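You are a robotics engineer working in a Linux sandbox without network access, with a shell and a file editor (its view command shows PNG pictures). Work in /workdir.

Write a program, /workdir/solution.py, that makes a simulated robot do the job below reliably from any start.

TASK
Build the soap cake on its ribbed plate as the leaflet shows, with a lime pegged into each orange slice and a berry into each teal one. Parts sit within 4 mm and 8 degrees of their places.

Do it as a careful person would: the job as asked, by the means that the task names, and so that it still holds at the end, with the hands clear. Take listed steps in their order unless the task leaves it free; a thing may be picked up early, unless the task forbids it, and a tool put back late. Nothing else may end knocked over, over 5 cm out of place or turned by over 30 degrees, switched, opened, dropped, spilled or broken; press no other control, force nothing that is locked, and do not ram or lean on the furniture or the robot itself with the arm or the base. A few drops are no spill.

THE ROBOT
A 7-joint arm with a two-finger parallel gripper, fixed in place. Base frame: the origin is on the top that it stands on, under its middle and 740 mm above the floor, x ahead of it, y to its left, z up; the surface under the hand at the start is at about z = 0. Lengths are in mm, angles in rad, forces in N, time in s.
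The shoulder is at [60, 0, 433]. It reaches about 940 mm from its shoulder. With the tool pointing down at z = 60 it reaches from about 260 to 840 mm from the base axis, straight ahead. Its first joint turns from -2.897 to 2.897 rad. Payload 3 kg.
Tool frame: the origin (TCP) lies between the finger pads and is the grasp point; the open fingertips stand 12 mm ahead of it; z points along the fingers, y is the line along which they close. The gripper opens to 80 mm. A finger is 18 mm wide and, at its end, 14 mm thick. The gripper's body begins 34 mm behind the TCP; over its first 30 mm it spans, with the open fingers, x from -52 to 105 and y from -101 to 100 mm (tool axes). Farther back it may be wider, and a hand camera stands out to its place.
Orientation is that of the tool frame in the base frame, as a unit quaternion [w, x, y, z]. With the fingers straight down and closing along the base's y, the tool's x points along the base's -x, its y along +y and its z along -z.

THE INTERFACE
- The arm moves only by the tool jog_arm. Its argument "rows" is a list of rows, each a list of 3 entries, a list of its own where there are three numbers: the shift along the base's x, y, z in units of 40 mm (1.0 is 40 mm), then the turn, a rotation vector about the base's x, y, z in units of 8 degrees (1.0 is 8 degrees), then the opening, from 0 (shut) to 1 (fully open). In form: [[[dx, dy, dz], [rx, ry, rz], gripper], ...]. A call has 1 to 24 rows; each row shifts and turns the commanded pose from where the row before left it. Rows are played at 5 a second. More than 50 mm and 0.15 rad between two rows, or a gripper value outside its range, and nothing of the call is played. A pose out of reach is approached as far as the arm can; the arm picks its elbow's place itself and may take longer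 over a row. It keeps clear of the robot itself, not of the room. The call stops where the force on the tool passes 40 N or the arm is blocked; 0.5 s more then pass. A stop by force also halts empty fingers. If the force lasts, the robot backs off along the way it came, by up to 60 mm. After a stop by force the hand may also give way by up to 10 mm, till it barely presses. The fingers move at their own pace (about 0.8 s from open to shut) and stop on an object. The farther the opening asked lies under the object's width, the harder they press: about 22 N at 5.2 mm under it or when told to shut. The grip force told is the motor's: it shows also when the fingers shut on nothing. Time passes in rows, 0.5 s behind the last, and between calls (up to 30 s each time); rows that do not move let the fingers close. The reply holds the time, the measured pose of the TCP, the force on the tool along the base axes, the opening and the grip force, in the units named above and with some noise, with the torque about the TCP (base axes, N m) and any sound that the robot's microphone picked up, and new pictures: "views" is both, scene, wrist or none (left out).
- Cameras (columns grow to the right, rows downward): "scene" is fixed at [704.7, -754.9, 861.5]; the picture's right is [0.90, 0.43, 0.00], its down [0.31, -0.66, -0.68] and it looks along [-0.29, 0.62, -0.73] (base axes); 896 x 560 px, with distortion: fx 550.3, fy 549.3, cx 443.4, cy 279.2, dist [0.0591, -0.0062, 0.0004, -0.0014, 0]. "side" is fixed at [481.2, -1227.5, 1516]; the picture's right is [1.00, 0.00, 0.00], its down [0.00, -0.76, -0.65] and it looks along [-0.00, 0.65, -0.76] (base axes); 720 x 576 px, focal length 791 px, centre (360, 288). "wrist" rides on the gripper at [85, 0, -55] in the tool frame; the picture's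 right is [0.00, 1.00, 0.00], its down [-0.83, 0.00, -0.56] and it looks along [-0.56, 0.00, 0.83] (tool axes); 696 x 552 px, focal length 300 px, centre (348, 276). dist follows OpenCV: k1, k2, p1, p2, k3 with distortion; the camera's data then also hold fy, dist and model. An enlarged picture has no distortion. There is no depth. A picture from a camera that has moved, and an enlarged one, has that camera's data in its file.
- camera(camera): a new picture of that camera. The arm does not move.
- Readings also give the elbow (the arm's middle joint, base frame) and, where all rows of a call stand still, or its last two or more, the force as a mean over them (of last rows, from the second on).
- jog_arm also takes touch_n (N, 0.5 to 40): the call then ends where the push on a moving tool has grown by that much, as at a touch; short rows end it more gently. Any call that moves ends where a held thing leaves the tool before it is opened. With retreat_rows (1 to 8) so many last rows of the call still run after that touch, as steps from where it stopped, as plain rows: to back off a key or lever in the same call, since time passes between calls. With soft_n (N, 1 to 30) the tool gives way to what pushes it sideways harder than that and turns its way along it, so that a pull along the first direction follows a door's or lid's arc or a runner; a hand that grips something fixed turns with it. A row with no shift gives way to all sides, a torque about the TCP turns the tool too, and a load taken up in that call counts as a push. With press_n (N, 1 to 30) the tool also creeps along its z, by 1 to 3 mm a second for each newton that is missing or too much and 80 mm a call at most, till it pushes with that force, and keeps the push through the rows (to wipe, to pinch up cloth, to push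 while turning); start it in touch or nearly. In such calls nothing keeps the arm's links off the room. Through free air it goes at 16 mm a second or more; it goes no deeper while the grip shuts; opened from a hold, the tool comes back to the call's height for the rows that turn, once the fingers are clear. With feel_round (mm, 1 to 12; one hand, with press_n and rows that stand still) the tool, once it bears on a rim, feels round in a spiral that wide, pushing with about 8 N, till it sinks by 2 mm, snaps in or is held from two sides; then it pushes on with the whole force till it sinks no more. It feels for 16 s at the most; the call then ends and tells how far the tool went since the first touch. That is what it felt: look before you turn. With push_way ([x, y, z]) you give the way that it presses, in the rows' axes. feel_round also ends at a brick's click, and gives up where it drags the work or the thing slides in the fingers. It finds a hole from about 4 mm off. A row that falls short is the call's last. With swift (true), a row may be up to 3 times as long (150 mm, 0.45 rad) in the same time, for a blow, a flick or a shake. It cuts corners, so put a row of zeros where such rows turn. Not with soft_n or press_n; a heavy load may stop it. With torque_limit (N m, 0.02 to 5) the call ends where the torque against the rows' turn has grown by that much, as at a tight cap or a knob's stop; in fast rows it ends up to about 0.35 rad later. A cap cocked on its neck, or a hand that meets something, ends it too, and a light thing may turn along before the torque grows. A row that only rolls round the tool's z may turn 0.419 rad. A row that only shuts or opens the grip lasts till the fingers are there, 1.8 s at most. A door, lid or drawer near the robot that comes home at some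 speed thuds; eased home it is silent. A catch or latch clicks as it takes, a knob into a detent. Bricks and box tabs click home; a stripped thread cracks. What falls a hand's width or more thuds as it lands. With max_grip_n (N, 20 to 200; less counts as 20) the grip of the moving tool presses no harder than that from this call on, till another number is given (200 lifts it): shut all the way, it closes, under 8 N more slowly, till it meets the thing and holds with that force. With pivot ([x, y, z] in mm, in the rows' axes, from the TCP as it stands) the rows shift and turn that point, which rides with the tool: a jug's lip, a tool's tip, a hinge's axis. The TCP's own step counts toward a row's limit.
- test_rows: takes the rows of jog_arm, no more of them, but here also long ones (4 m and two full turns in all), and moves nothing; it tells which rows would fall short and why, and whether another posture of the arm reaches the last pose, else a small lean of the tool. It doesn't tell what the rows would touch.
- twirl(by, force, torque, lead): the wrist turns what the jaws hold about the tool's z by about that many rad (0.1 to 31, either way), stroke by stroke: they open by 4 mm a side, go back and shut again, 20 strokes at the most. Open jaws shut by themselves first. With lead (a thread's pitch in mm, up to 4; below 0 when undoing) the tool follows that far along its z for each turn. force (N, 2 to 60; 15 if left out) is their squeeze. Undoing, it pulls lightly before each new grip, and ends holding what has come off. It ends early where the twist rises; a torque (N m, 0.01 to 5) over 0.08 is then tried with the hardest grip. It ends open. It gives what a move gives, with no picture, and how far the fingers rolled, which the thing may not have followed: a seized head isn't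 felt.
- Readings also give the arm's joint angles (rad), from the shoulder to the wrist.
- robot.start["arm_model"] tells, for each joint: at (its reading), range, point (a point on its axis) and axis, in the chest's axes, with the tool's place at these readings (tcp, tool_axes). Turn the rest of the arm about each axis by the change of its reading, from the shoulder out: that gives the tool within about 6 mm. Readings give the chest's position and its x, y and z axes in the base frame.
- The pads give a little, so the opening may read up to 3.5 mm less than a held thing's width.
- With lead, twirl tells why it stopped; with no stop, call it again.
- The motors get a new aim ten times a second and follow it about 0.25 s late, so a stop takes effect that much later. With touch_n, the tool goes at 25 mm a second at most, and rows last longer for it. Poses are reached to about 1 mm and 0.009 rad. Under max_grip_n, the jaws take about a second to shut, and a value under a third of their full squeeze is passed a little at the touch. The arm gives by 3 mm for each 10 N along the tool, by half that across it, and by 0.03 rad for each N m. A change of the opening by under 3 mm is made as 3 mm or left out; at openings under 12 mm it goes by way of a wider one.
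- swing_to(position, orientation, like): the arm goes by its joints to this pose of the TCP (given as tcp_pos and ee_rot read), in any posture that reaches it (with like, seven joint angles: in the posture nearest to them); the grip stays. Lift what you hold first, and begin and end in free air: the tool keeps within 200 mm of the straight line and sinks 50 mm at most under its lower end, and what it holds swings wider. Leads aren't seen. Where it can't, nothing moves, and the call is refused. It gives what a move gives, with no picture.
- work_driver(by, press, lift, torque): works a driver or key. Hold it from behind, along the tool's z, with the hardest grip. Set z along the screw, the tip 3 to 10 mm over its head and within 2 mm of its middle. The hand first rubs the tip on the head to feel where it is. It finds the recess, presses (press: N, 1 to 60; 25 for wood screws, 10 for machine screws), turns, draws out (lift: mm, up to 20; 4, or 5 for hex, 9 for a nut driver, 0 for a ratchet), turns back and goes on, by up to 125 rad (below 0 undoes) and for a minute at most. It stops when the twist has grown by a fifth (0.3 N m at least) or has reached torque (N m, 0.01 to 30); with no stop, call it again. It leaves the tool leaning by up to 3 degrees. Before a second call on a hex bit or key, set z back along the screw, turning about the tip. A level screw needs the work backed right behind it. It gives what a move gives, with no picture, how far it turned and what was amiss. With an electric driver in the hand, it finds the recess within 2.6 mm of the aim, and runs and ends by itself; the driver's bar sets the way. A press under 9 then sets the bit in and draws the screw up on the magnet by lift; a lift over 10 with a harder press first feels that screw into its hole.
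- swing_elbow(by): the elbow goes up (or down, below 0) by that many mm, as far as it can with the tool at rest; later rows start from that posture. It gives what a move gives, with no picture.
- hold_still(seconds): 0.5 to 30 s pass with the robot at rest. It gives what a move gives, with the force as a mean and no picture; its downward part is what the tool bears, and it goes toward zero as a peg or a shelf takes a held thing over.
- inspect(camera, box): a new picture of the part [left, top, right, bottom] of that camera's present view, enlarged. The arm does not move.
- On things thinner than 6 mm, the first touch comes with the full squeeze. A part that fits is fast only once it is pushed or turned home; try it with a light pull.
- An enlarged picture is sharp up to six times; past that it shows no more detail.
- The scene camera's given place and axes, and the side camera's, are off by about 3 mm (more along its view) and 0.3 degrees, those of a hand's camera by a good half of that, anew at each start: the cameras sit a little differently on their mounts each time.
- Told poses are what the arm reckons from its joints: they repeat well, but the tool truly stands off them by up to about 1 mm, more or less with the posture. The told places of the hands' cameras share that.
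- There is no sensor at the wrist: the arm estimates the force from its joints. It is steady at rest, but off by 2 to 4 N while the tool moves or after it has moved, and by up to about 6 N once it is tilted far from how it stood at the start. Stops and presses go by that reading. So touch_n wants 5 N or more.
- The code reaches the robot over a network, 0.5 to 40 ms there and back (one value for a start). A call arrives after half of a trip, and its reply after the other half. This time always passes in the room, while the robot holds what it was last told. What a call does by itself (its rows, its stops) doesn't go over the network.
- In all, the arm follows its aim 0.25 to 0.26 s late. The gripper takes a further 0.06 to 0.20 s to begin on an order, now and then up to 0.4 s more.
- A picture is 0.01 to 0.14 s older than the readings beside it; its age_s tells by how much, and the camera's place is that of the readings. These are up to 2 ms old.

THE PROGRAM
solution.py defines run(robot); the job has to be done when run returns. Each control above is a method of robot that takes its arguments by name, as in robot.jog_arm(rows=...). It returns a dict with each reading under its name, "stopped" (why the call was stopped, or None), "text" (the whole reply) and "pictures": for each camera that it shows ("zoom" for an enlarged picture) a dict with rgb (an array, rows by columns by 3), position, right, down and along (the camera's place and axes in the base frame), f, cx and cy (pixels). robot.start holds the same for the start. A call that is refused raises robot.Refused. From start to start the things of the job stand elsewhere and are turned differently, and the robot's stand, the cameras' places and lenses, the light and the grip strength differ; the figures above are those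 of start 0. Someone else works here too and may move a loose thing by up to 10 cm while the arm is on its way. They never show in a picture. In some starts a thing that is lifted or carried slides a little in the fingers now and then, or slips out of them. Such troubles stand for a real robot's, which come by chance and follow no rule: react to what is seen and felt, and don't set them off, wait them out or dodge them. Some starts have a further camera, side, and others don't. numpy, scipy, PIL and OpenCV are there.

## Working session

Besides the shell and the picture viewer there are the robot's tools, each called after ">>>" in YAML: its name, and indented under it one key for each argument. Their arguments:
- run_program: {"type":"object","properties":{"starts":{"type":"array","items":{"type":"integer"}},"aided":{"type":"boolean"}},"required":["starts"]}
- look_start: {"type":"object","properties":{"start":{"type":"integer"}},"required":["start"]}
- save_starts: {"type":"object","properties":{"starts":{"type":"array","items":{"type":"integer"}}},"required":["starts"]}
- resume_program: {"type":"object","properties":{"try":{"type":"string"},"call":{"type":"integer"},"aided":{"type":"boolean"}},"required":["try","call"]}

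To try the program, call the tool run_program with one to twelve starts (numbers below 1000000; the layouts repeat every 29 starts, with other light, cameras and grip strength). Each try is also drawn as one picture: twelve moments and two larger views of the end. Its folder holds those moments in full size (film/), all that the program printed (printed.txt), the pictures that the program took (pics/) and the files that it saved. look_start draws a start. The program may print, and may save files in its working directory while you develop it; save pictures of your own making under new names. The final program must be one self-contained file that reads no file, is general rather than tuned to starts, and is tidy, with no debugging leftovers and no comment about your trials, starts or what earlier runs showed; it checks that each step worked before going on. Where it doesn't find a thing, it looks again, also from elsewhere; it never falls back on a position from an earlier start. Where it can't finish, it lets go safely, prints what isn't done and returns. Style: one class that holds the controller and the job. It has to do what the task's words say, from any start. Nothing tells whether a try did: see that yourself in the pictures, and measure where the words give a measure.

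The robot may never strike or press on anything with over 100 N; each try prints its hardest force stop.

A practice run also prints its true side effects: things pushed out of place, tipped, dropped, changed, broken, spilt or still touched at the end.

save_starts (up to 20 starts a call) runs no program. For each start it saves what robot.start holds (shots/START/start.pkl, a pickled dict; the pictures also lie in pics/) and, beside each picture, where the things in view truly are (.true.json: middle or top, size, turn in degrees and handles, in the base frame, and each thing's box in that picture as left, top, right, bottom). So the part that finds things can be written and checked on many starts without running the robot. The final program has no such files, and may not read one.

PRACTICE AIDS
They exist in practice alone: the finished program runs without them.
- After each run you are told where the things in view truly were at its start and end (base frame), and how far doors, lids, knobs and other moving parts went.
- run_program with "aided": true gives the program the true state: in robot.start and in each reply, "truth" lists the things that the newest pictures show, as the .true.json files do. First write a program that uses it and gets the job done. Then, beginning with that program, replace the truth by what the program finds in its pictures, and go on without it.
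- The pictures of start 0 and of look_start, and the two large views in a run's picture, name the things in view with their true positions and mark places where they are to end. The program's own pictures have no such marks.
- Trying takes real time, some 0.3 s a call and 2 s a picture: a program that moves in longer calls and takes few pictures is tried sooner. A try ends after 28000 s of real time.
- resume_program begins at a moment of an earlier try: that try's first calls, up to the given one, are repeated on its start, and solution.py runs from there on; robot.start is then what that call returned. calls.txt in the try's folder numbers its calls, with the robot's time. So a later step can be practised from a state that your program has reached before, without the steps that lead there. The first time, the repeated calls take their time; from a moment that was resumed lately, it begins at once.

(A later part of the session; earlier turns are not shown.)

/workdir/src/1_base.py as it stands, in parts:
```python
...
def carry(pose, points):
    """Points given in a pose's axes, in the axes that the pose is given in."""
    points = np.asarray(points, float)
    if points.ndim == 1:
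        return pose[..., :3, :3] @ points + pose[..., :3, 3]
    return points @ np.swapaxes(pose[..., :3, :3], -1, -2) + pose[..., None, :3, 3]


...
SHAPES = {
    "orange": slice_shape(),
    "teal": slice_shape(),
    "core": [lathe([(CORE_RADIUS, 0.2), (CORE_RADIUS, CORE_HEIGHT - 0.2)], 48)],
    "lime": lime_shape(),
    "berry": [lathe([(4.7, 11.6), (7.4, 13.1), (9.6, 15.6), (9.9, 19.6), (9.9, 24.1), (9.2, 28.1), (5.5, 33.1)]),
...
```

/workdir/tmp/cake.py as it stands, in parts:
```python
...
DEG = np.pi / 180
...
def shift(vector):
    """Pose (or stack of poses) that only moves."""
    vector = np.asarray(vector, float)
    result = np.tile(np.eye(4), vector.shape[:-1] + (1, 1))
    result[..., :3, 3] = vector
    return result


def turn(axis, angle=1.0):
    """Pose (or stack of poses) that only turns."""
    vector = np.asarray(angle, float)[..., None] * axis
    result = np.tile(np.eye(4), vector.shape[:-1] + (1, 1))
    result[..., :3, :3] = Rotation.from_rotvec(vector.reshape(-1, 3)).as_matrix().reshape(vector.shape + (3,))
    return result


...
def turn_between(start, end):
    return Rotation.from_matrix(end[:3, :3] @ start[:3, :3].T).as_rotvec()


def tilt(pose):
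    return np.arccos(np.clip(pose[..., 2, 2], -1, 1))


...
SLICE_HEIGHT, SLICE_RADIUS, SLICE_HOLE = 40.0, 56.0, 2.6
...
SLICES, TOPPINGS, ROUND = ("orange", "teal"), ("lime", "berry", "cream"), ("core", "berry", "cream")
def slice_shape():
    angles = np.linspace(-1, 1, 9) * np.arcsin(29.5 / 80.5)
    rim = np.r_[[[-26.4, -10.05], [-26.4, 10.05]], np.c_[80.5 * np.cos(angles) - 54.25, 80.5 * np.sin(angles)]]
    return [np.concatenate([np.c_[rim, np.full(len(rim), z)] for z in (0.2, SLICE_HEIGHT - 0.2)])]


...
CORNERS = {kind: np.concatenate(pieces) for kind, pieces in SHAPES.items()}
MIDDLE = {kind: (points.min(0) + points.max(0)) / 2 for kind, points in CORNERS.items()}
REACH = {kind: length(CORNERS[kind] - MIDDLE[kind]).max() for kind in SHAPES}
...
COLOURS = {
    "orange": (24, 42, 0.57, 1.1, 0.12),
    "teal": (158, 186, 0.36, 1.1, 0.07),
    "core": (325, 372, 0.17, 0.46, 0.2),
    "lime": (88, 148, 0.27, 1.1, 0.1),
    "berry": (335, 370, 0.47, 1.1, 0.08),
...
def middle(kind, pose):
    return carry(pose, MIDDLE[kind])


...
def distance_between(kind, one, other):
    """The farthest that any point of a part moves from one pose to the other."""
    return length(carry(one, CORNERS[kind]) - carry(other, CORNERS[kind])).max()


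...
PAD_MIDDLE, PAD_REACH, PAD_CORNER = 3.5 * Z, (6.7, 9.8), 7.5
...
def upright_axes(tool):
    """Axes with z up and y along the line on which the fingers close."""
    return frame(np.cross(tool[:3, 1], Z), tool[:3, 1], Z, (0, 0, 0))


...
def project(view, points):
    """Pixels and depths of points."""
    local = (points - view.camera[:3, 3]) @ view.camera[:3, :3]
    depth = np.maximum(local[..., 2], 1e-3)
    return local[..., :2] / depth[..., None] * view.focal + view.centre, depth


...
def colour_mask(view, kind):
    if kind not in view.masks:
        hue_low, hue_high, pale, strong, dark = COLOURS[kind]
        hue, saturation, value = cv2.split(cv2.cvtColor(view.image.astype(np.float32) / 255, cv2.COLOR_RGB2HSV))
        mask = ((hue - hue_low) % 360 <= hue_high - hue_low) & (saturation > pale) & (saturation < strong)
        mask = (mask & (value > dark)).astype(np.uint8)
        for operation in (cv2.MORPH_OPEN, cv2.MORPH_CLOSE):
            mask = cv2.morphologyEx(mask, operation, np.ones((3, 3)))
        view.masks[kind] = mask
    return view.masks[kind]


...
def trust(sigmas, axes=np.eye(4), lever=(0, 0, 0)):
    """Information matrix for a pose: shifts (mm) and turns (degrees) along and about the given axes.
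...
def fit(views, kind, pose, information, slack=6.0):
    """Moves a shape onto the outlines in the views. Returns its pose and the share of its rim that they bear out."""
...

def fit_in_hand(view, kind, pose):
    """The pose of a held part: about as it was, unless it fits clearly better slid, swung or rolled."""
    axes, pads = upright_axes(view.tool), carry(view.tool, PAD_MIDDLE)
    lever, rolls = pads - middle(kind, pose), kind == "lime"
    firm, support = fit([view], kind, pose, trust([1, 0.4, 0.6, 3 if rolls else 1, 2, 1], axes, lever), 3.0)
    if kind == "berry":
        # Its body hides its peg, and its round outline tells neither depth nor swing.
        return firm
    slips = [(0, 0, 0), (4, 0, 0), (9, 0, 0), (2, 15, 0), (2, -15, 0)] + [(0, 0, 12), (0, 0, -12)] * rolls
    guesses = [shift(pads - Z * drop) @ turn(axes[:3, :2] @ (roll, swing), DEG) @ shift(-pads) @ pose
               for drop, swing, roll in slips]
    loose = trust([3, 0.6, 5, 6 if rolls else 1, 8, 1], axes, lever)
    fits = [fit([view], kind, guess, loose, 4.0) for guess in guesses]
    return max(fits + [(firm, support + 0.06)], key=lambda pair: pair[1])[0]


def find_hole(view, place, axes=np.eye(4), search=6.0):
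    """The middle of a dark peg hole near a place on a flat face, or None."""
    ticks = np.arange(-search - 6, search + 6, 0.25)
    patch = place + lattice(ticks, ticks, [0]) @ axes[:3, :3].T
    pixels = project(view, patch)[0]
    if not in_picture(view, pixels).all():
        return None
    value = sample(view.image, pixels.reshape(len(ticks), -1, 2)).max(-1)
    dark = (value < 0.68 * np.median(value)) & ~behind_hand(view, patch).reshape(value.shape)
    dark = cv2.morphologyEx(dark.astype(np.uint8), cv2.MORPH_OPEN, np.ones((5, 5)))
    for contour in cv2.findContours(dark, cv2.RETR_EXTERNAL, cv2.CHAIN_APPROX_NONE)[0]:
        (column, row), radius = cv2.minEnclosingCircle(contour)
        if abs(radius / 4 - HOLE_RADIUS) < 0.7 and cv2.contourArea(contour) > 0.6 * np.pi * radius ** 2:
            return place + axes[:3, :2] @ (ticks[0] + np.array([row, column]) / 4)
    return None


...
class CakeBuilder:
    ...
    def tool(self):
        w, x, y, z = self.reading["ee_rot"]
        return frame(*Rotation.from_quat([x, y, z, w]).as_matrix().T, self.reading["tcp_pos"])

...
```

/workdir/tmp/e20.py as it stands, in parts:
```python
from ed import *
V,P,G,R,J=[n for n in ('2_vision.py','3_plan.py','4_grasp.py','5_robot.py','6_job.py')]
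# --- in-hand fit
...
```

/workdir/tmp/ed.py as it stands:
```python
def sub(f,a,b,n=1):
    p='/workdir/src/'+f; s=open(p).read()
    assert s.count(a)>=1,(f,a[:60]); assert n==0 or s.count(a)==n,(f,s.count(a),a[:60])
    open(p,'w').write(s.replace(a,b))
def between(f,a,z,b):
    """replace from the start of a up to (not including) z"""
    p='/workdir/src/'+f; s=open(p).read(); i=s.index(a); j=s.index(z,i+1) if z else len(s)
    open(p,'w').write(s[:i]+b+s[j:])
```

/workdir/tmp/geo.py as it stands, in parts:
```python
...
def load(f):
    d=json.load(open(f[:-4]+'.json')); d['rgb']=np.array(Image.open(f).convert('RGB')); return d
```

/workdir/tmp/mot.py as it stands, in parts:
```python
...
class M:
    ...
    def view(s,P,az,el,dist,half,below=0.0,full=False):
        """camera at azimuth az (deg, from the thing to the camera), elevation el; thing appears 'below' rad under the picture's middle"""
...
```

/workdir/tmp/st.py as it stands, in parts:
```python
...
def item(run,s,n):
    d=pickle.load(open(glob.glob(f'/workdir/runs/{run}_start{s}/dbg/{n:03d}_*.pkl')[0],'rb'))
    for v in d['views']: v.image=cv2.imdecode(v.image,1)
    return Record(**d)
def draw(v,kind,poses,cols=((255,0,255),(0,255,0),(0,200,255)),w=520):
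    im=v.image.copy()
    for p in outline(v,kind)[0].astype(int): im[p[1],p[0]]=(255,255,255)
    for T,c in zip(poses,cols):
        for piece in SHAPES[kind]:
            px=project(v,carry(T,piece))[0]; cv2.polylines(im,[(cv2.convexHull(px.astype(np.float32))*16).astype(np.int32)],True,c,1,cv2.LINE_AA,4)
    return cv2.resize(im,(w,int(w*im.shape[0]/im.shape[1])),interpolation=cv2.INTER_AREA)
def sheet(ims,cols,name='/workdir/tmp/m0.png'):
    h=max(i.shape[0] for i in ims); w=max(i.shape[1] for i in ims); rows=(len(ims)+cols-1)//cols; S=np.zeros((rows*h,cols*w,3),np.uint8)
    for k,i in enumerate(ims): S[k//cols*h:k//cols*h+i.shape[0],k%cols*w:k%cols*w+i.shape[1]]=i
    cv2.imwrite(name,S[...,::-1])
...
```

```bash
cd /workdir/tmp; python lg.py 050 250 -a 770 860 | cut -c1-220; cat dev_run.py
```

```text
 772 fit reach_for lime #117 d [-0.1 0.1 -0.1] r [0. 0. 0.] sup 1.03
 780 descend to 0.0 short -0.1 err [-1. 0.1] 0.4deg F [-1.5 0.5 -0.2]
 781 closed 11.1 21.9
 784 fit check_load lime #118 d [ 0.2 -0. 0. ] r [ 0.4 -0.5 0.4] sup 0.51
 789 fit check_load lime #119 d [0.7 0.8 0.6] r [-2.6 2.2 0.2] sup 0.52
 789 hole measure_holes #120 None
 795 descend [505. 44. 86.] lean 13 cam 13 sl -2 to -0.7 short 0.2 err [ 0.4 -0.8] 0.2deg F [-0.3 1. 1.4]
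 799 fit confirm lime #121 d [ 0.9 -1.3 0.4] r [-0.5 -0.4 0.1] sup 1.05
 799 PICK lime [ 156.3 -124.2 25.7] t0 h-50 cost 4.9 w46/72 [ 158. -126. 33.] lean 35 cam 35 sl -0 way [ 37. -44.] -> [423. 127. 53.] t5 l30 38s #122 call 635
 815 fit reach_for lime #123 d [0.4 0.2 0.1] r [0. 0. 0.1] sup 1.05
 824 descend to 0.0 short 0.4 err [ 0.4 -0. ] 0.4deg F [-0.1 1.1 0.5]
 825 closed 0.0 15.1
 830 SEARCH [ 157. -124. 10.] {'lime': 1}
 841 ### Setback: the fingers missed the lime part.
 841 SEARCH [701. 244. 0.] {'lime': 1}
 860 ### Setback: not found yet: lime.
 860 SEARCH [ 305. -152. 0.] {'lime': 1}
"""dev wrapper: runs cake.CakeBuilder with a log (log.txt), overlays (dbg/) and state pickles"""
import sys,os,time,pickle,traceback,builtins,importlib.util
import numpy as np
def make(robot,opts):
    src=open('/workdir/tmp/cake.py').read(); open('cake_used.py','w').write(src)
    import types; cake=types.ModuleType('cake'); exec(compile(src,'cake_used.py','exec'),cake.__dict__); sys.modules['cake']=cake
    g=cake.__dict__; cv2=cake.cv2; R=cake.Record
    np.set_printoptions(precision=1,suppress=True,linewidth=250)
    os.makedirs('dbg',exist_ok=True); LOG=open('log.txt','w'); SW=open('swings.txt','w'); N=[0]; SET=[]; B=[]
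    def log(*a):
        print(f"{B[0].reading['t']:6.0f}",*a,file=LOG,flush=True)
    def pr(*a):
        log('###',*a); SET.append(' '.join(map(str,a)))
    g['print']=pr
    def slim(v): return R(**{**vars(v),'masks':{},'outlines':{},'image':cv2.imencode('.jpg',v.image,[1,97,cv2.IMWRITE_JPEG_SAMPLING_FACTOR,cv2.IMWRITE_JPEG_SAMPLING_FACTOR_444])[1]})
    def save(tag,**d):
        N[0]+=1; pickle.dump(d,open(f'dbg/{N[0]:03d}_{tag}.pkl','wb')); return f'#{N[0]}'
    def desc(T): return f"{T[:3,3].round()} lean {180-np.degrees(cake.tilt(T)):.0f} cam {np.degrees(np.arcsin(np.clip(T[2,0],-1,1))):.0f} sl {np.degrees(np.arcsin(T[2,1])):.0f}"
    def pdesc(k,T): return f"{k} {cake.middle(k,T)} t{np.degrees(cake.tilt(T)):.0f} h{np.degrees(np.arctan2(T[1,0],T[0,0])):.0f}"
    of,oh,orec=cake.fit,cake.locate_hole,cake.recognise; inner=[0]
    def fit(views,kind,pose,info,slack=6.0):
        r=of(views,kind,pose,info,slack)
        if not inner[0]:
            who=sys._getframe(1).f_code.co_name; who=sys._getframe(2).f_code.co_name if who in('fit_closely','<genexpr>','<listcomp>') else who
            A=views[0].tool[:3,:3] if who=='check_load' else np.eye(3)
            log('  fit',who,kind,save(who,views=[slim(v) for v in views],kind=kind,before=pose,after=r[0],info=info,slack=slack),'d',A.T@(cake.middle(kind,r[0])-cake.middle(kind,pose)),'r',A.T@np.degrees(cake.turn_between(pose,r[0])),f'sup {r[1]:.2f}')
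        return r
    def rec(views,kind,place):
        inner[0]+=1
        try: r=orec(views,kind,place)
        finally: inner[0]-=1
        log('  rec',pdesc(kind,r[0]),f'sup {r[1]:.2f} n{len(views)}',save('rec',views=[slim(v) for v in views],kind=kind,place=place,before=r[0],after=r[0])); return r
    def hole(views,place,doubt):
        r=oh(views,place,doubt); log('  hole',sys._getframe(1).f_code.co_name,save('hole',views=[slim(v) for v in views],place=place,found=r),None if r is None else r-place); return r
    ohand=cake.fit_in_hand
    def hand(view,kind,pose):
        inner[0]+=1
        try: r=ohand(view,kind,pose); sup=of([view],kind,r,np.eye(6)*1e6,1.0)[1]
        finally: inner[0]-=1
        A=view.tool[:3,:3]
        log('  fit check_load',kind,save('hand',views=[slim(view)],kind=kind,before=pose,after=r),'d',A.T@(cake.middle(kind,r)-cake.middle(kind,pose)),'r',A.T@np.degrees(cake.turn_between(pose,r)),f'sup {sup:.2f}'); return r
    g['fit'],g['locate_hole'],g['recognise'],g['fit_in_hand']=fit,hole,rec,hand
    class Dev(cake.CakeBuilder):
        def state(s): return dict(plate=s.plate,mat=s.mat,leaflet=s.leaflet,furniture=R(origin=s.furniture.origin,height=cv2.imencode('.png',np.round(s.furniture.height*10).astype(np.uint16))[1],grown={}),parts=s.parts,slots=s.slots,gains=s.gains,correction=s.correction,mount=s.mount,failed=s.failed,joints=s.joints)
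        def survey(s):
            super().survey(); log('survey',len(s.parts),'plate',s.plate[:2,3],'corr',s.correction[:3,3],'gains',s.gains)
        def next_pick(s):
            tag=save('state',**s.state()); t=time.time(); part,p=super().next_pick()
            log('PICK',pdesc(part.kind,part.pose),f"cost {p.cost:.1f} w{p.width:.0f}/{p.opening:.0f}",desc(p.tool),f'way {p.way[-1,:2].round()}' if p.way[:,:2].any() else '','->',p.delivery.goal[:3,3].round(),f't{np.degrees(cake.tilt(p.delivery.goal)):.0f} l{180-np.degrees(cake.tilt(p.delivery.tool)):.0f} {time.time()-t:.0f}s',tag,'call',CALLS[0]); return part,p
        def set_grip(s,o):
            super().set_grip(o)
            if o==0: log('  closed',s.reading['width'],s.reading['gripper_force'])
        def descend(s,tool,st,*a):
            r=super().descend(tool,st,*a); log('  descend',desc(tool) if sys._getframe(1).f_code.co_name!='reach_for' else '',f'to {st[-1][0]:.1f} short {r:.1f} err',(s.tool[:2,3]-tool[:2,3]),f"{np.degrees(cake.length(cake.turn_between(tool,s.tool))):.1f}deg F",np.array(s.reading['force']),'STOP' if s.reading['stopped'] else ''); return r
        def search(s,place):
            log('SEARCH',place.round(),{k:s.missing(k) for k in cake.RECIPE if s.missing(k)}); super().search(place)
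        def inspect(s):
            log('INSPECT'); return super().inspect()
        def step(s):
            if sum('no grasp' in x for x in SET[-3:])==3 or opts.get('until') and opts['until'](s) or time.time()-T0>opts.get('limit',3600) and not s.load:
                if s.slots: log('CUT',save('state',**s.state()),len(s.empty_slots()))
                SET.append('CUT'); return True
            return super().step()
    CALLS=[0]; T0=time.time()
    class Rob:
        def __getattr__(s,n):
            a=getattr(robot,n)
            if n in('start','Refused'): return a
            def f(**k):
                CALLS[0]+=1
                try: r=a(**k)
                except robot.Refused as e: log('  REFUSED',n,str(e)[:60],B[0].joints.round(2).tolist(),np.round(k.get('like',0),2).tolist()); raise
                if n=='swing_to': print(np.round(B[0].joints,3).tolist(),np.round(k['like'],3).tolist(),np.round(r['joint angles'],3).tolist(),file=SW,flush=True)
                if r.get('stopped') and not(n=='jog_arm' and k.get('touch_n') and 'as much as was asked' in r['stopped']): log('  stopped',n,r['stopped'][:200],r.get('force'))
                if n=='test_rows' and 'would fall short' in r['text']: log('  test_rows',r['text'][:300])
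                return r
            return f
    b=Dev(Rob()); B.append(b); return b,cake,log,SET
def run(robot,**opts):
    t0=time.time(); b,cake,log,SET=make(robot,opts)
    try:
        if opts.get('prepare'): opts['prepare'](b,cake,log)
        b.build()
    except Exception:
        log(traceback.format_exc()); print(traceback.format_exc()[-400:])
    import resource; print(f"{resource.getrusage(0).ru_maxrss//1024}MB {time.time()-t0:.0f}s",len(SET)-1,'setbacks;','CUT' if 'CUT' in SET else SET[-1][:150] if SET else '')
```

```bash
cd /workdir/tmp; cat st.py | head -60; grep -n "COLOURS" -A6 ../src/1_base.py | head -20; python lg.py 050 250 -a 300 420 | cut -c1-160 | head -40
```

```text
"""load a saved state into an offline CakeBuilder"""
import sys,pickle,glob,numpy as np,cv2
sys.path.insert(0,'/workdir/tmp')
import cake
from cake import *
np.set_printoptions(precision=2,suppress=True,linewidth=200)
def state(run,s,n):
    d=pickle.load(open(glob.glob(f'/workdir/runs/{run}_start{s}/dbg/{n:03d}_*.pkl')[0],'rb'))
    b=CakeBuilder.__new__(CakeBuilder); j=d.pop('joints'); b.__dict__.update(d)
    b.furniture.height=(cv2.imdecode(b.furniture.height,-1)/10).astype(np.float32)
    T=arm_frames(j)[2]; x,y,z,w=Rotation.from_matrix(T[:3,:3]).as_quat()
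    b.reading={'joint angles':j,'tcp_pos':T[:3,3],'ee_rot':[w,x,y,z],'width':80.0}; b.load=None
    return b
def item(run,s,n):
    d=pickle.load(open(glob.glob(f'/workdir/runs/{run}_start{s}/dbg/{n:03d}_*.pkl')[0],'rb'))
    for v in d['views']: v.image=cv2.imdecode(v.image,1)
    return Record(**d)
def draw(v,kind,poses,cols=((255,0,255),(0,255,0),(0,200,255)),w=520):
    im=v.image.copy()
    for p in outline(v,kind)[0].astype(int): im[p[1],p[0]]=(255,255,255)
    for T,c in zip(poses,cols):
        for piece in SHAPES[kind]:
            px=project(v,carry(T,piece))[0]; cv2.polylines(im,[(cv2.convexHull(px.astype(np.float32))*16).astype(np.int32)],True,c,1,cv2.LINE_AA,4)
    return cv2.resize(im,(w,int(w*im.shape[0]/im.shape[1])),interpolation=cv2.INTER_AREA)
def sheet(ims,cols,name='/workdir/tmp/m0.png'):
    h=max(i.shape[0] for i in ims); w=max(i.shape[1] for i in ims); rows=(len(ims)+cols-1)//cols; S=np.zeros((rows*h,cols*w,3),np.uint8)
    for k,i in enumerate(ims): S[k//cols*h:k//cols*h+i.shape[0],k%cols*w:k%cols*w+i.shape[1]]=i
    cv2.imwrite(name,S[...,::-1])
def show(items,cols=3,w=460):
    ims=[]
    for run,s,n in items:
        d=item(run,s,n)
        for v in d.views:
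            if hasattr(d,'kind'): im=draw(v,d.kind,[d.before,d.after],w=w)
            else:
                im=v.image.copy(); cv2.polylines(im,[project(v,d.place+ring(3.7,0,24))[0].astype(np.int32)],True,(255,0,255)); im=cv2.resize(im,(w,int(w*im.shape[0]/im.shape[1])))
            cv2.putText(im,f'{s}#{n}',(5,18),0,0.6,(255,255,0),2); ims.append(im)
    sheet(ims,cols)
if __name__=='__main__':
    run=sys.argv[1]; show([(run,*map(int,a.split('#'))) for a in sys.argv[2:]])
147:COLOURS = {
148-    "orange": (24, 42, 0.57, 1.1, 0.12),
149-    "teal": (158, 186, 0.36, 1.1, 0.07),
150-    "core": (325, 372, 0.17, 0.46, 0.2),
151-    "lime": (88, 148, 0.27, 1.1, 0.1),
152-    "berry": (335, 370, 0.47, 1.1, 0.08),
153-    "cream": (15, 75, 0.08, 0.34, 0.15),
 302 hole confirm #38 [ 0.1 0.8 -0. ]
 302 INSPECT
 317 hole measure_holes #39 [ 0.1 -0.4 -0.5]
 317 hole measure_holes #40 [ 0.2 -0.1 -0.5]
 317 hole measure_holes #41 [-0.3 -0.6 -0.3]
 317 hole measure_holes #42 [-0.4 -0.4 -0.4]
 317 PICK teal [784.9 400.8 21.9] t13 h-79 cost 5.5 w53/79 [788. 403. 45.] lean 30 cam 29 sl 5 -> [520. 86. 25.] t0 l41 2s #43 call 274
 324 fit reach_for teal #44 d [-1.5 -2.2 1. ] r [-0. 0. 0.] sup 1.00
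 332 descend to 0.0 short -1.1 err [-0.5 0.8] 0.3deg F [-1.2 0.1 0.9]
 334 closed 52.6 21.7
 338 fit check_load teal #45 d [ 1.5 0.4 -0.2] r [-0.5 0.5 -0.6] sup 0.79
 345 fit check_load teal #46 d [ 0. 0.1 -0. ] r [-0.3 -0.1 -0.4] sup 0.80
 354 descend [467. 142. 66.] lean 41 cam 41 sl -1 to 0.9 short 1.2 err [ 0.3 -0.5] 0.3deg F [-2.2 -0.8 3.1]
 358 hole confirm #47 [ 0.7 -1. 0. ]
 358 PICK teal [706.9 92. 28.6] t0 h154 cost 4.3 w53/59 [708. 94. 49.] lean 23 cam 23 sl 0 -> [408. 86. 25.] t0 l22 1s #48 call 303
 363 fit reach_for teal #49 d [0.1 0.6 0.1] r [ 0. -0. -0.1] sup 0.77
 371 descend to 0.0 short -0.4 err [-0.1 0.8] 0.5deg F [ 0.1 -0.2 -0.7]
 372 closed 52.6 21.9
 376 fit check_load teal #50 d [ 0.3 0.1 -0.1] r [-0.1 0.2 -0.2] sup 0.76
 382 fit check_load teal #51 d [-2.2 -0.1 -0.2] r [ 0.8 -11.7 1. ] sup 0.70
 382 ### Setback: the teal part slid in the fingers.
 387 fit check_load teal #52 d [ 2.1 -0. 0.2] r [-0.5 11.6 -0.7] sup 0.79
 387 ### Setback: the teal part slid in the fingers.
 393 fit check_load teal #53 d [-2.2 -0. -0.2] r [ 0.6 -11.7 0.8] sup 0.70
 393 ### Setback: the teal part slid in the fingers.
 398 fit check_load teal #54 d [ 1.2 -0.4 1.8] r [ 1.7 -0.3 0.3] sup 0.81
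 405 descend [ 274. -260. 49.] lean 35 cam 35 sl 3 to -0.7 short 2.8 err [0.2 0.4] 0.1deg F [-2. 0.9 0.1] STOP
```

```bash
cd /workdir/tmp; cat > v1.py <<'E'
from st import *
ims=[]
for n in (50,51):
    d=item('050',250,n); v=d.views[0]
    ims.append(draw(v,d.kind,[d.before,d.after],w=560))
    m=colour_mask(v,d.kind); ims.append(cv2.resize(np.dstack([m*255]*3),ims[-1].shape[1::-1]))
sheet(ims,2)
E
python v1.py
```

```text
(no output)
```

View /workdir/tmp/m0.png

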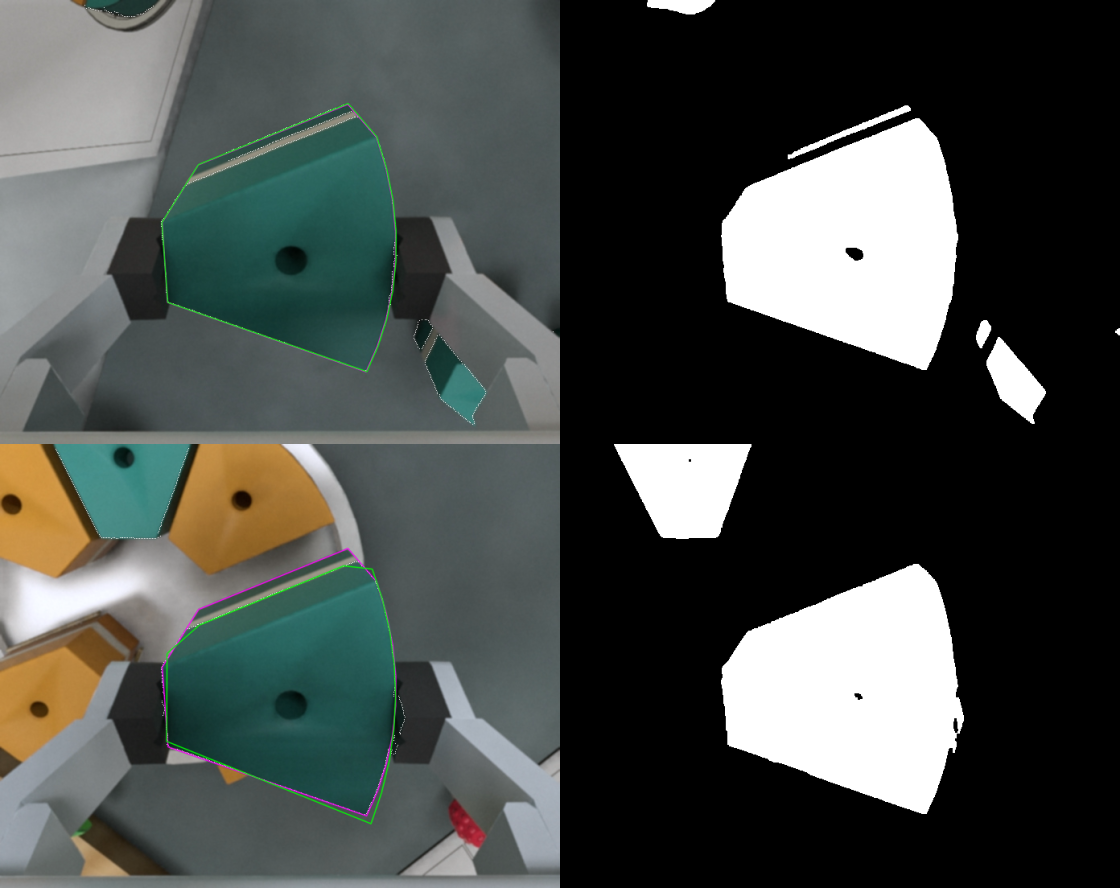

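```bash
cd /workdir; sed -n 95,168p src/1_base.py; cd tmp; cat > v1.py <<'E'
from st import *
ims=[]
for s,n in ((250,50),(250,44),(250,49),(250,45)):
    d=item('050',s,n); v=d.views[0]; im=v.image.copy()
    P=SHAPES[d.kind][0]; P=P[P[:,2]>39]
    P=P[ConvexHull(P[:,:2]).vertices]
    for z,c in ((17.5,(255,0,255)),(22.5,(255,255,0))):
        px=project(v,carry(d.after,np.c_[P[:,:2],np.full(len(P),z)]))[0]; cv2.polylines(im,[(px*16).astype(np.int32)],True,c,1,cv2.LINE_AA,4)
    ims.append(cv2.resize(im,(560,int(560*im.shape[0]/im.shape[1])),interpolation=cv2.INTER_AREA))
sheet(ims,2)
E
python v1.py
```

```text
PLATE_FLOOR, RIB_TOP = 25.0, 27.7
SLICE_HEIGHT, SLICE_RADIUS, SLICE_HOLE = 40.0, 56.0, 2.6
CORE_HEIGHT, CORE_RADIUS = 57.7, 27.15
PEG_LENGTH, HOLE_RADIUS = 12.0, 3.7
RECIPE = ("orange", "teal", "core", "lime", "berry", "cream")
SLICES, TOPPINGS, ROUND = ("orange", "teal"), ("lime", "berry", "cream"), ("core", "berry", "cream")


def slice_shape():
    angles = np.linspace(-1, 1, 9) * np.arcsin(29.5 / 80.5)
    rim = np.r_[[[-26.4, -10.05], [-26.4, 10.05]], np.c_[80.5 * np.cos(angles) - 54.25, 80.5 * np.sin(angles)]]
    return [np.concatenate([np.c_[rim, np.full(len(rim), z)] for z in (0.2, SLICE_HEIGHT - 0.2)])]


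def lime_shape():
    a = np.linspace(0, np.pi, 21)
    faces = [np.c_[side * (0.1 + 6.35 * np.sin(a) ** 1.16), 23.05 * np.cos(a), 12.6 + height * np.sin(a)]
             for side, height in ((-1, 19.05), (0, 19.65), (1, 19.05))]
    return [np.concatenate(faces), lathe([(7.2, 12.4), (7.2, 14.3)], 16), peg_shape(2.75)]


def peg_shape(radius):
    return lathe([(radius - 0.8, 0.1), (radius, 1.3), (radius, 13)], 12)


# A shape is a list of convex pieces. Its origin is under its middle; a slice's x points to its wide end.
SHAPES = {
    "orange": slice_shape(),
    "teal": slice_shape(),
    "core": [lathe([(CORE_RADIUS, 0.2), (CORE_RADIUS, CORE_HEIGHT - 0.2)], 48)],
    "lime": lime_shape(),
    "berry": [lathe([(4.7, 11.6), (7.4, 13.1), (9.6, 15.6), (9.9, 19.6), (9.9, 24.1), (9.2, 28.1), (5.5, 33.1)]),
              peg_shape(2.5)],
    "cream": [lathe([(13.3, 12), (15.3, 14), (16.5, 17), (16.4, 21), (12.7, 29), (0.5, 43)]), peg_shape(2.7)],
    "plate": [lathe([(93.8, 27.1), (93.8, 29.3)], 64)],
}
CORNERS = {kind: np.concatenate(pieces) for kind, pieces in SHAPES.items()}
MIDDLE = {kind: (points.min(0) + points.max(0)) / 2 for kind, points in CORNERS.items()}
REACH = {kind: length(CORNERS[kind] - MIDDLE[kind]).max() for kind in SHAPES}
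HOLES = {"orange": (SLICE_HOLE, 0, SLICE_HEIGHT), "teal": (SLICE_HOLE, 0, SLICE_HEIGHT), "core": (0, 0, CORE_HEIGHT)}
# The ways in which a kind can rest on a flat top, upright first.
SLICE_RESTS = [np.eye(4), turn(Y, -90 * DEG), turn(X, 90 * DEG) @ turn(Z, 22.5 * DEG),
               turn(X, -90 * DEG) @ turn(Z, -22.5 * DEG), turn(Y, 90 * DEG)]
RESTS = {
    "orange": SLICE_RESTS,
    "teal": SLICE_RESTS,
    "core": [np.eye(4), turn(Y, 90 * DEG)],
    "lime": [np.eye(4), turn(Y, 94 * DEG) @ turn(Z, 4 * DEG), turn(Y, 125 * DEG), turn(Y, np.pi)],
    "berry": [np.eye(4), turn(Y, 65 * DEG), turn(Y, 90 * DEG), turn(Y, np.pi)],
    "cream": [np.eye(4), turn(Y, 48 * DEG), turn(Y, 128 * DEG)],
}
# Hue from and to (degrees), saturation from and to, least brightness; after white balance.
COLOURS = {
    "orange": (24, 42, 0.57, 1.1, 0.12),
    "teal": (158, 186, 0.36, 1.1, 0.07),
    "core": (325, 372, 0.17, 0.46, 0.2),
    "lime": (88, 148, 0.27, 1.1, 0.1),
    "berry": (335, 370, 0.47, 1.1, 0.08),
    "cream": (15, 75, 0.08, 0.34, 0.15),
    "wood": (24, 44, 0.24, 0.57, 0.2),
    "plate": (0, 360, -1, 0.15, 0.5),
}


def middle(kind, pose):
    return carry(pose, MIDDLE[kind])


def turned_in_place(kind, pose, vector):
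    return shift(middle(kind, pose)) @ turn(vector) @ shift(-middle(kind, pose)) @ pose


def besides(things, others):
    return [thing for thing in things if all(thing is not other for other in others)]
```

View /workdir/tmp/m0.png

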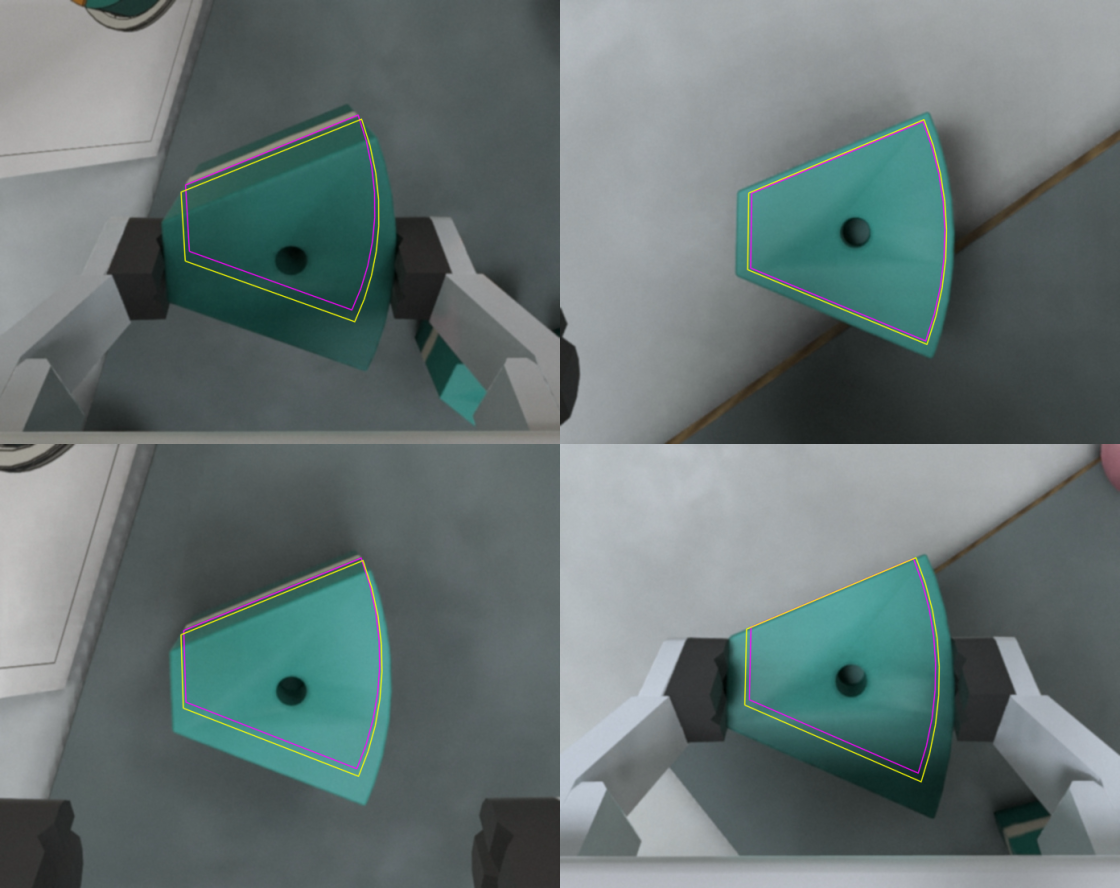

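```bash
cd /workdir; cp -r src src_050; cd tmp; cat > v2.py <<'E'
from st import *
import cake,time
def add(zlow):
    for k in SLICES:
        P=SHAPES[k][0].copy(); P[:,2]=np.maximum(P[:,2],zlow); n=k+' top'
        SHAPES[n]=[P]; CORNERS[n]=P; MIDDLE[n]=MIDDLE[k]; REACH[n]=REACH[k]; COLOURS[n]=COLOURS[k]
# estimate the stripe's top edge from pictures in which a flank shows
res=[]
for f in sorted(glob.glob('/workdir/runs/050_start24[1-6]/dbg/*_hand.pkl')):
    d=Record(**pickle.load(open(f,'rb')))
    if d.kind not in SLICES: continue
    v=d.views[0]; v.image=cv2.imdecode(v.image,1)
    row=[]
    for z in (0,18,19,20,21,22,23,24):
        add(z); row.append(fit([v],d.kind+' top',d.after,np.eye(6)*1e8,1.0)[1])
    res.append(row)
res=np.array(res); print(len(res),res.mean(0)); print(np.bincount(res[res.ptp(1)>0.08].argmax(1)) if hasattr(res,'ptp') else np.bincount(res[np.ptp(res,axis=1)>0.08].argmax(1)))
E
sed -i 's/np.bincount(res\[res.ptp(1)>0.08\].argmax(1)) if hasattr(res,.ptp.) else //' v2.py; python v2.py
```

```text
100 [0.81 0.8  0.85 0.76 0.67 0.63 0.61 0.61]
[ 4 12 78]
```

```bash
cd /workdir/tmp; cat > e1.py <<'E'
from ed import *
sub('1_base.py','''def slice_shape():''','''def slice_shape(bottom=0.2):''')
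sub('1_base.py','''for z in (0.2, SLICE_HEIGHT - 0.2)])]''','''for z in (bottom, SLICE_HEIGHT - 0.2)])]''')
sub('1_base.py','''SLICE_HEIGHT, SLICE_RADIUS, SLICE_HOLE = 40.0, 56.0, 2.6''','''SLICE_HEIGHT, SLICE_RADIUS, SLICE_HOLE, STRIPE_TOP = 40.0, 56.0, 2.6, 18.8''')
sub('1_base.py','''    "teal": slice_shape(),
''','''    "teal": slice_shape(),
    "orange top": slice_shape(STRIPE_TOP),
    "teal top": slice_shape(STRIPE_TOP),
''')
sub('2_vision.py','''hue_low, hue_high, pale, strong, dark = COLOURS[kind]''','''hue_low, hue_high, pale, strong, dark = COLOURS[kind.split()[0]]''')
between('2_vision.py','def fit_in_hand','def find_hole','''def fit_in_hand(view, kind, pose):
    """The pose of a held part: about as it was, unless it fits clearly better slid, swung or rolled."""
    axes, pads = upright_axes(view.tool), carry(view.tool, PAD_MIDDLE)
    lever, rolls = pads - middle(kind, pose), kind == "lime"
    # Seen from above, what lies under a slice's white stripe may be too thin to show its colour.
    shapes = [kind, f"{kind} top"] if kind in SLICES else [kind]

    def best_fit(guesses, sigmas, slack):
        return max((fit([view], shape, guess, trust(sigmas, axes, pads - middle(shape, pose)), slack)
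                    for shape in shapes for guess in guesses), key=lambda pair: pair[1])

    firm, firm_support = best_fit([pose], [1, 0.4, 0.6, 3 if rolls else 1, 2, 1], 3.0)
    if kind == "berry":
        # Its body hides its peg, and its round outline tells neither depth nor swing.
        return firm
    slips = [(0, 0, 0), (4, 0, 0), (9, 0, 0), (2, 15, 0), (2, -15, 0)] + [(0, 0, 12), (0, 0, -12)] * rolls
    guesses = [shift(pads - Z * drop) @ turn(axes[:3, :2] @ (roll, swing), DEG) @ shift(-pads) @ pose
               for drop, swing, roll in slips]
    loose, loose_support = best_fit(guesses, [3, 0.6, 5, 6 if rolls else 1, 8, 1], 4.0)
    return loose if loose_support > firm_support + 0.06 else firm


''')
sub('2_vision.py','''    axes, pads = upright_axes(view.tool), carry(view.tool, PAD_MIDDLE)
    lever, rolls = pads - middle(kind, pose), kind == "lime"
''','''    axes, pads, rolls = upright_axes(view.tool), carry(view.tool, PAD_MIDDLE), kind == "lime"
''')
E
cat ed.py; python e1.py; sh build.sh; grep -n "def fit_in_hand" -A28 cake.py | tail -12
cat > v2.py <<'E'
from st import *
import sys
n=0
for f in sorted(glob.glob(f'/workdir/runs/{sys.argv[1]}_start*/dbg/*_hand.pkl')):
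    d=Record(**pickle.load(open(f,'rb')))
    if d.kind not in SLICES: continue
    v=d.views[0]; v.image=cv2.imdecode(v.image,1); n+=1
    new=fit_in_hand(v,d.kind,d.before); A=v.tool[:3,:3]
    a,b,c=(distance_between(d.kind,p,q) for p,q in ((d.before,d.after),(d.before,new),(d.after,new)))
    if c>1.5 or a>4: print(f.split('/')[3],f.split('/')[-1][:3],d.kind,f'old {a:.1f} new {b:.1f} diff {c:.1f}',(A.T@np.degrees(turn_between(d.before,d.after))).round(),(A.T@np.degrees(turn_between(d.before,new))).round(),flush=True)
print(n)
E
(timeout 550 python v2.py '04[45]' > o1.txt &  timeout 550 python v2.py '0[45][70]' > o2.txt; wait); cat o1.txt o2.txt
```

```text
def sub(f,a,b,n=1):
    p='/workdir/src/'+f; s=open(p).read()
    assert s.count(a)>=1,(f,a[:60]); assert n==0 or s.count(a)==n,(f,s.count(a),a[:60])
    open(p,'w').write(s.replace(a,b))
def between(f,a,z,b):
    """replace from the start of a up to (not including) z"""
    p='/workdir/src/'+f; s=open(p).read(); i=s.index(a); j=s.index(z,i+1) if z else len(s)
    open(p,'w').write(s[:i]+b+s[j:])
480-    loose, loose_support = best_fit(guesses, [3, 0.6, 5, 6 if rolls else 1, 8, 1], 4.0)
481-    return loose if loose_support > firm_support + 0.06 else firm
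482-
483-
484-def find_hole(view, place, axes=np.eye(4), search=6.0):
485-    """The middle of a dark peg hole near a place on a flat face, or None."""
486-    ticks = np.arange(-search - 6, search + 6, 0.25)
487-    patch = place + lattice(ticks, ticks, [0]) @ axes[:3, :3].T
488-    pixels = project(view, patch)[0]
489-    if not in_picture(view, pixels).all():
490-        return None
491-    value = sample(view.image, pixels.reshape(len(ticks), -1, 2)).max(-1)
044_start206 026 orange old 3.7 new 0.8 diff 3.3 [ 1. -4. -0.] [ 0. -0. -0.]
044_start206 027 orange old 1.7 new 2.9 diff 1.6 [-0.  1.  0.] [-1.  3.  0.]
044_start206 040 orange old 0.4 new 6.3 diff 6.0 [0. 0. 0.] [-0.  0.  0.]
044_start206 041 orange old 3.6 new 0.4 diff 3.9 [-1. -4.  0.] [-0.  0.  0.]
044_start207 045 teal old 4.8 new 0.9 diff 5.5 [-1. -5. -0.] [-0.  1.  0.]
044_start208 022 orange old 1.5 new 2.1 diff 3.1 [ 0.  0. -0.] [ 1. -0.  0.]
044_start210 068 teal old 1.4 new 4.6 diff 4.9 [ 0.  1. -1.] [ 0.  4. -1.]
044_start210 069 teal old 2.0 new 4.8 diff 5.3 [ 0.  1. -0.] [ 0.  3. -0.]
044_start213 056 teal old 11.3 new 0.5 diff 11.3 [  0. -15.  -1.] [ 0. -0.  0.]
044_start213 057 teal old 11.3 new 10.9 diff 0.5 [ 0. 15.  1.] [-0. 14.  1.]
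044_start213 058 teal old 11.6 new 0.4 diff 11.6 [ -0. -14.  -1.] [-0. -0.  0.]
044_start213 059 teal old 11.5 new 11.0 diff 0.6 [ 0. 14.  1.] [-0. 13.  1.]
044_start214 050 teal old 5.5 new 5.9 diff 0.5 [ 0. -8.  2.] [-0. -8.  2.]
045_start219 030 orange old 0.4 new 11.2 diff 11.5 [-0. -0. -0.] [ 2. 12. -1.]
045_start219 048 teal old 0.6 new 8.7 diff 8.5 [-0. -0.  0.] [ 1. -6.  0.]
045_start219 049 teal old 3.7 new 0.2 diff 3.8 [ 1. -4.  0.] [-0.  0. -0.]
045_start220 032 orange old 4.9 new 5.4 diff 0.7 [-0. -3. -0.] [-0. -3. -0.]
045_start221 045 teal old 4.6 new 4.4 diff 1.0 [-2. -2. -1.] [-2. -2. -1.]
045_start222 026 orange old 2.8 new 1.1 diff 1.9 [-0. -2. -0.] [ 1. -1.  0.]
045_start222 072 orange old 0.3 new 15.7 diff 15.4 [-0. -0.  0.] [ -0. -20.   0.]
045_start222 107 orange old 0.5 new 15.6 diff 15.2 [ 0. -0. -0.] [ -0. -20.  -0.]
045_start223 045 teal old 4.4 new 1.2 diff 5.3 [ 0. -3. -1.] [ 0.  0. -0.]
045_start223 046 teal old 1.7 new 5.0 diff 5.5 [-0.  1.  0.] [-0.  3.  0.]
045_start223 055 teal old 0.9 new 1.1 diff 1.9 [ 0. -1. -0.] [-0.  1. -0.]
045_start226 047 orange old 4.1 new 1.4 diff 4.1 [ 1. -5. -0.] [-0.  0. -1.]
045_start226 048 orange old 2.7 new 0.7 diff 3.2 [-1.  3. -0.] [ 0. -0. -0.]
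045_start228 021 orange old 4.1 new 2.5 diff 1.8 [ 1. -4.  0.] [-1. -2.  0.]
469
047_start229 051 teal old 10.2 new 6.6 diff 11.3 [ -0. -11.   0.] [-0. -0.  0.]
047_start229 052 teal old 10.7 new 10.7 diff 0.0 [-0. 11.  0.] [-0. 11.  0.]
047_start232 055 teal old 1.0 new 6.5 diff 7.3 [ 0. -1.  1.] [ 1.  7. -0.]
047_start233 026 orange old 3.6 new 1.0 diff 4.4 [-1. -3.  1.] [-0.  1.  0.]
047_start233 027 orange old 1.2 new 4.2 diff 3.8 [-1.  0. -1.] [ 1.  4. -1.]
047_start235 029 orange old 0.5 new 6.1 diff 5.8 [0. 0. 0.] [-0.  0.  0.]
047_start235 030 orange old 3.4 new 0.8 diff 4.2 [-1. -3.  0.] [-0.  0. -0.]
047_start236 028 orange old 4.8 new 4.7 diff 1.2 [ 0. -1.  0.] [ 0. -0.  0.]
050_start241 048 teal old 8.8 new 5.9 diff 10.9 [  0. -10.  -0.] [ 0.  1. -0.]
050_start241 049 teal old 5.9 new 9.5 diff 3.9 [ 0.  6. -0.] [-0. 11.  0.]
050_start241 050 teal old 1.9 new 3.5 diff 3.5 [-0.  2.  0.] [-1.  4.  0.]
050_start241 055 teal old 12.7 new 0.3 diff 13.0 [ -0. -17.  -1.] [0. 0. 0.]
050_start241 056 teal old 12.5 new 12.4 diff 0.2 [-0. 17.  1.] [-0. 16.  1.]
050_start245 038 orange old 0.4 new 2.9 diff 3.2 [ 0. -0. -0.] [-1.  3.  0.]
050_start250 021 orange old 1.0 new 9.6 diff 9.2 [-0.  1. -0.] [ 0.  4. -1.]
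050_start250 051 teal old 9.6 new 0.3 diff 10.0 [  1. -12.   1.] [-0.  0. -0.]
050_start250 052 teal old 9.3 new 5.6 diff 4.2 [-1. 12. -1.] [1. 7. 1.]
050_start250 053 teal old 9.6 new 0.5 diff 10.0 [  1. -12.   1.] [-0.  0. -0.]
050_start250 054 teal old 2.9 new 5.7 diff 4.5 [ 2. -0.  0.] [ 1.  4. -0.]
050_start251 026 orange old 0.5 new 6.1 diff 6.4 [ 0. -0.  0.] [-0. -5.  1.]
050_start252 032 orange old 0.3 new 1.7 diff 1.6 [ 0. -0.  0.] [ 0. -2. -0.]
050_start252 045 teal old 4.6 new 1.0 diff 5.1 [ 1. -4. -1.] [-0.  1. -0.]
050_start252 046 teal old 1.6 new 4.8 diff 5.1 [-0.  1.  0.] [-1.  4.  1.]
050_start252 056 teal old 6.1 new 0.2 diff 5.9 [-0. -6.  0.] [-0. -0. -0.]
050_start252 057 teal old 0.1 new 5.0 diff 5.0 [-0. -0. -0.] [-0.  5. -0.]
050_start252 074 teal old 1.3 new 3.0 diff 2.0 [-1.  2. -0.] [-1.  4.  0.]
412
```

```bash
cd /workdir/tmp; cat > v2.py <<'E'
from st import *
import sys
def hand(view,kind,pose,firm_shapes,loose_shapes):
    axes, pads = upright_axes(view.tool), carry(view.tool, PAD_MIDDLE)
    def best_fit(shapes,guesses, sigmas, slack):
        return max((fit([view], kind+shape, guess, trust(sigmas, axes, pads - middle(kind+shape, pose)), slack) for shape in shapes for guess in guesses), key=lambda pair: pair[1])
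    firm, fs = best_fit(firm_shapes,[pose], [1, 0.4, 0.6, 1, 2, 1], 3.0)
    slips = [(0, 0, 0), (4, 0, 0), (9, 0, 0), (2, 15, 0), (2, -15, 0)]
    guesses = [shift(pads - Z * drop) @ turn(axes[:3, :2] @ (roll, swing), DEG) @ shift(-pads) @ pose for drop, swing, roll in slips]
    loose, ls = best_fit(loose_shapes,guesses, [3, 0.6, 5, 1, 8, 1], 4.0)
    return (loose,ls) if ls > fs + 0.06 else (firm,fs)
V={'A':(['',' top'],['']),'B':([' top'],[' top'])}
prev=None; H={}; cnt={k:[0,0] for k in ('old',*V)}; n=0
for f in sorted(glob.glob(f'/workdir/runs/{sys.argv[1]}_start*/dbg/*_hand.pkl')):
    d=Record(**pickle.load(open(f,'rb')))
    if d.kind not in SLICES: continue
    v=d.views[0]; v.image=cv2.imdecode(v.image,1); n+=1; inv=np.linalg.inv(v.tool)
    if prev is None or distance_between(d.kind,prev,inv@d.before)>0.05: H={k:inv@d.before for k in V}
    prev=inv@d.after; out={'old':(distance_between(d.kind,d.before,d.after),0)}
    for k in V:
        p,s=hand(v,d.kind,v.tool@H[k],*V[k]); out[k]=distance_between(d.kind,v.tool@H[k],p),s; H[k]=inv@p
    for k in out: cnt[k][0]+=out[k][0]>2.5; cnt[k][1]+=out[k][0]>4
    if max(o[0] for o in out.values())>3: print(f.split('/')[3],f.split('/')[-1][:3],d.kind[0],f't{np.degrees(tilt(d.before)):.0f}',*[f'{k} {a:.1f}({s:.2f})' for k,(a,s) in out.items()],flush=True)
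print(n,cnt)
E
(timeout 570 python v2.py '04[45]' > o1.txt &  timeout 570 python v2.py '0[45][70]' > o2.txt; wait); cat o1.txt o2.txt | sed 's/_start/ /; s/(0.00)//; s/np.int64//g'
```

```text
044 206 026 o t14 old 3.7 A 0.8(0.71) B 2.2(0.66)
044 206 040 o t0 old 0.4 A 0.4(0.48) B 6.3(0.61)
044 206 041 o t0 old 3.6 A 0.4(0.56) B 6.4(0.56)
044 207 045 t t0 old 4.8 A 0.9(0.77) B 0.9(0.77)
044 210 068 t t1 old 1.4 A 4.6(0.71) B 4.6(0.71)
044 213 056 t t0 old 11.3 A 0.3(0.78) B 0.3(0.78)
044 213 057 t t0 old 11.3 A 0.2(0.79) B 0.2(0.79)
044 213 058 t t0 old 11.6 A 0.2(0.79) B 0.2(0.79)
044 213 059 t t0 old 11.5 A 0.2(0.81) B 0.2(0.81)
044 214 050 t t8 old 5.5 A 5.9(0.99) B 5.9(0.99)
045 219 030 o t0 old 0.4 A 0.2(0.60) B 10.5(0.71)
045 219 048 t t10 old 0.6 A 0.6(0.56) B 8.7(0.68)
045 219 049 t t0 old 3.7 A 0.2(0.78) B 8.1(0.79)
045 220 032 o t0 old 4.9 A 5.2(0.88) B 5.2(0.88)
045 221 045 t t8 old 4.6 A 4.4(0.81) B 4.4(0.81)
045 222 072 o t90 old 0.3 A 0.6(0.74) B 15.7(0.82)
045 222 107 o t90 old 0.5 A 0.3(0.74) B 15.6(0.82)
045 222 108 o t90 old 0.2 A 0.5(0.73) B 14.4(0.77)
045 223 045 t t15 old 4.4 A 1.2(0.64) B 1.2(0.64)
045 223 078 t t0 old 3.4 A 3.3(0.96) B 3.3(0.96)
045 225 026 o t1 old 3.1 A 2.1(0.81) B 2.1(0.81)
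045 226 047 o t0 old 4.1 A 1.4(0.71) B 1.4(0.71)
045 228 021 o t11 old 4.1 A 2.5(0.73) B 2.5(0.73)
469 {'old': [(18), (11)], 'A': [(5), (4)], 'B': [(13), (12)]}
047 229 051 t t14 old 10.2 A 1.1(0.56) B 6.6(0.58)
047 229 052 t t0 old 10.7 A 3.6(0.56) B 0.5(0.50)
047 232 055 t t0 old 1.0 A 1.0(0.62) B 6.5(0.70)
047 232 056 t t0 old 0.7 A 0.7(0.98) B 6.4(1.00)
047 233 026 o t0 old 3.6 A 1.0(0.72) B 1.0(0.72)
047 233 038 o t0 old 0.3 A 0.4(0.63) B 3.8(0.69)
047 235 029 o t0 old 0.5 A 0.6(0.51) B 6.1(0.59)
047 235 030 o t0 old 3.4 A 0.9(0.78) B 6.4(0.79)
047 236 028 o t0 old 4.8 A 4.6(0.79) B 4.6(0.79)
047 236 047 t t1 old 3.5 A 4.1(0.81) B 1.3(0.75)
047 237 022 o t0 old 2.7 A 2.7(0.79) B 3.6(0.79)
050 241 048 t t15 old 8.8 A 0.7(0.44) B 5.9(0.55)
050 241 049 t t0 old 5.9 A 0.3(0.72) B 5.3(0.72)
050 241 055 t t0 old 12.7 A 0.2(0.72) B 0.2(0.72)
050 241 056 t t0 old 12.5 A 0.3(0.85) B 0.3(0.85)
050 250 021 o t17 old 1.0 A 0.9(0.66) B 9.6(0.84)
050 250 051 t t0 old 9.6 A 0.4(0.84) B 0.4(0.84)
050 250 052 t t0 old 9.3 A 0.2(0.85) B 0.2(0.85)
050 250 053 t t0 old 9.6 A 0.2(0.83) B 0.2(0.83)
050 250 054 t t0 old 2.9 A 3.1(0.85) B 3.1(0.85)
050 251 026 o t0 old 0.5 A 0.7(0.78) B 6.1(0.86)
050 252 045 t t16 old 4.6 A 1.0(0.58) B 1.0(0.58)
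050 252 056 t t0 old 6.1 A 0.3(1.01) B 0.3(1.01)
050 252 079 t t0 old 3.9 A 3.6(0.77) B 3.6(0.77)
412 {'old': [(20), (12)], 'A': [(9), (2)], 'B': [(16), (10)]}
```

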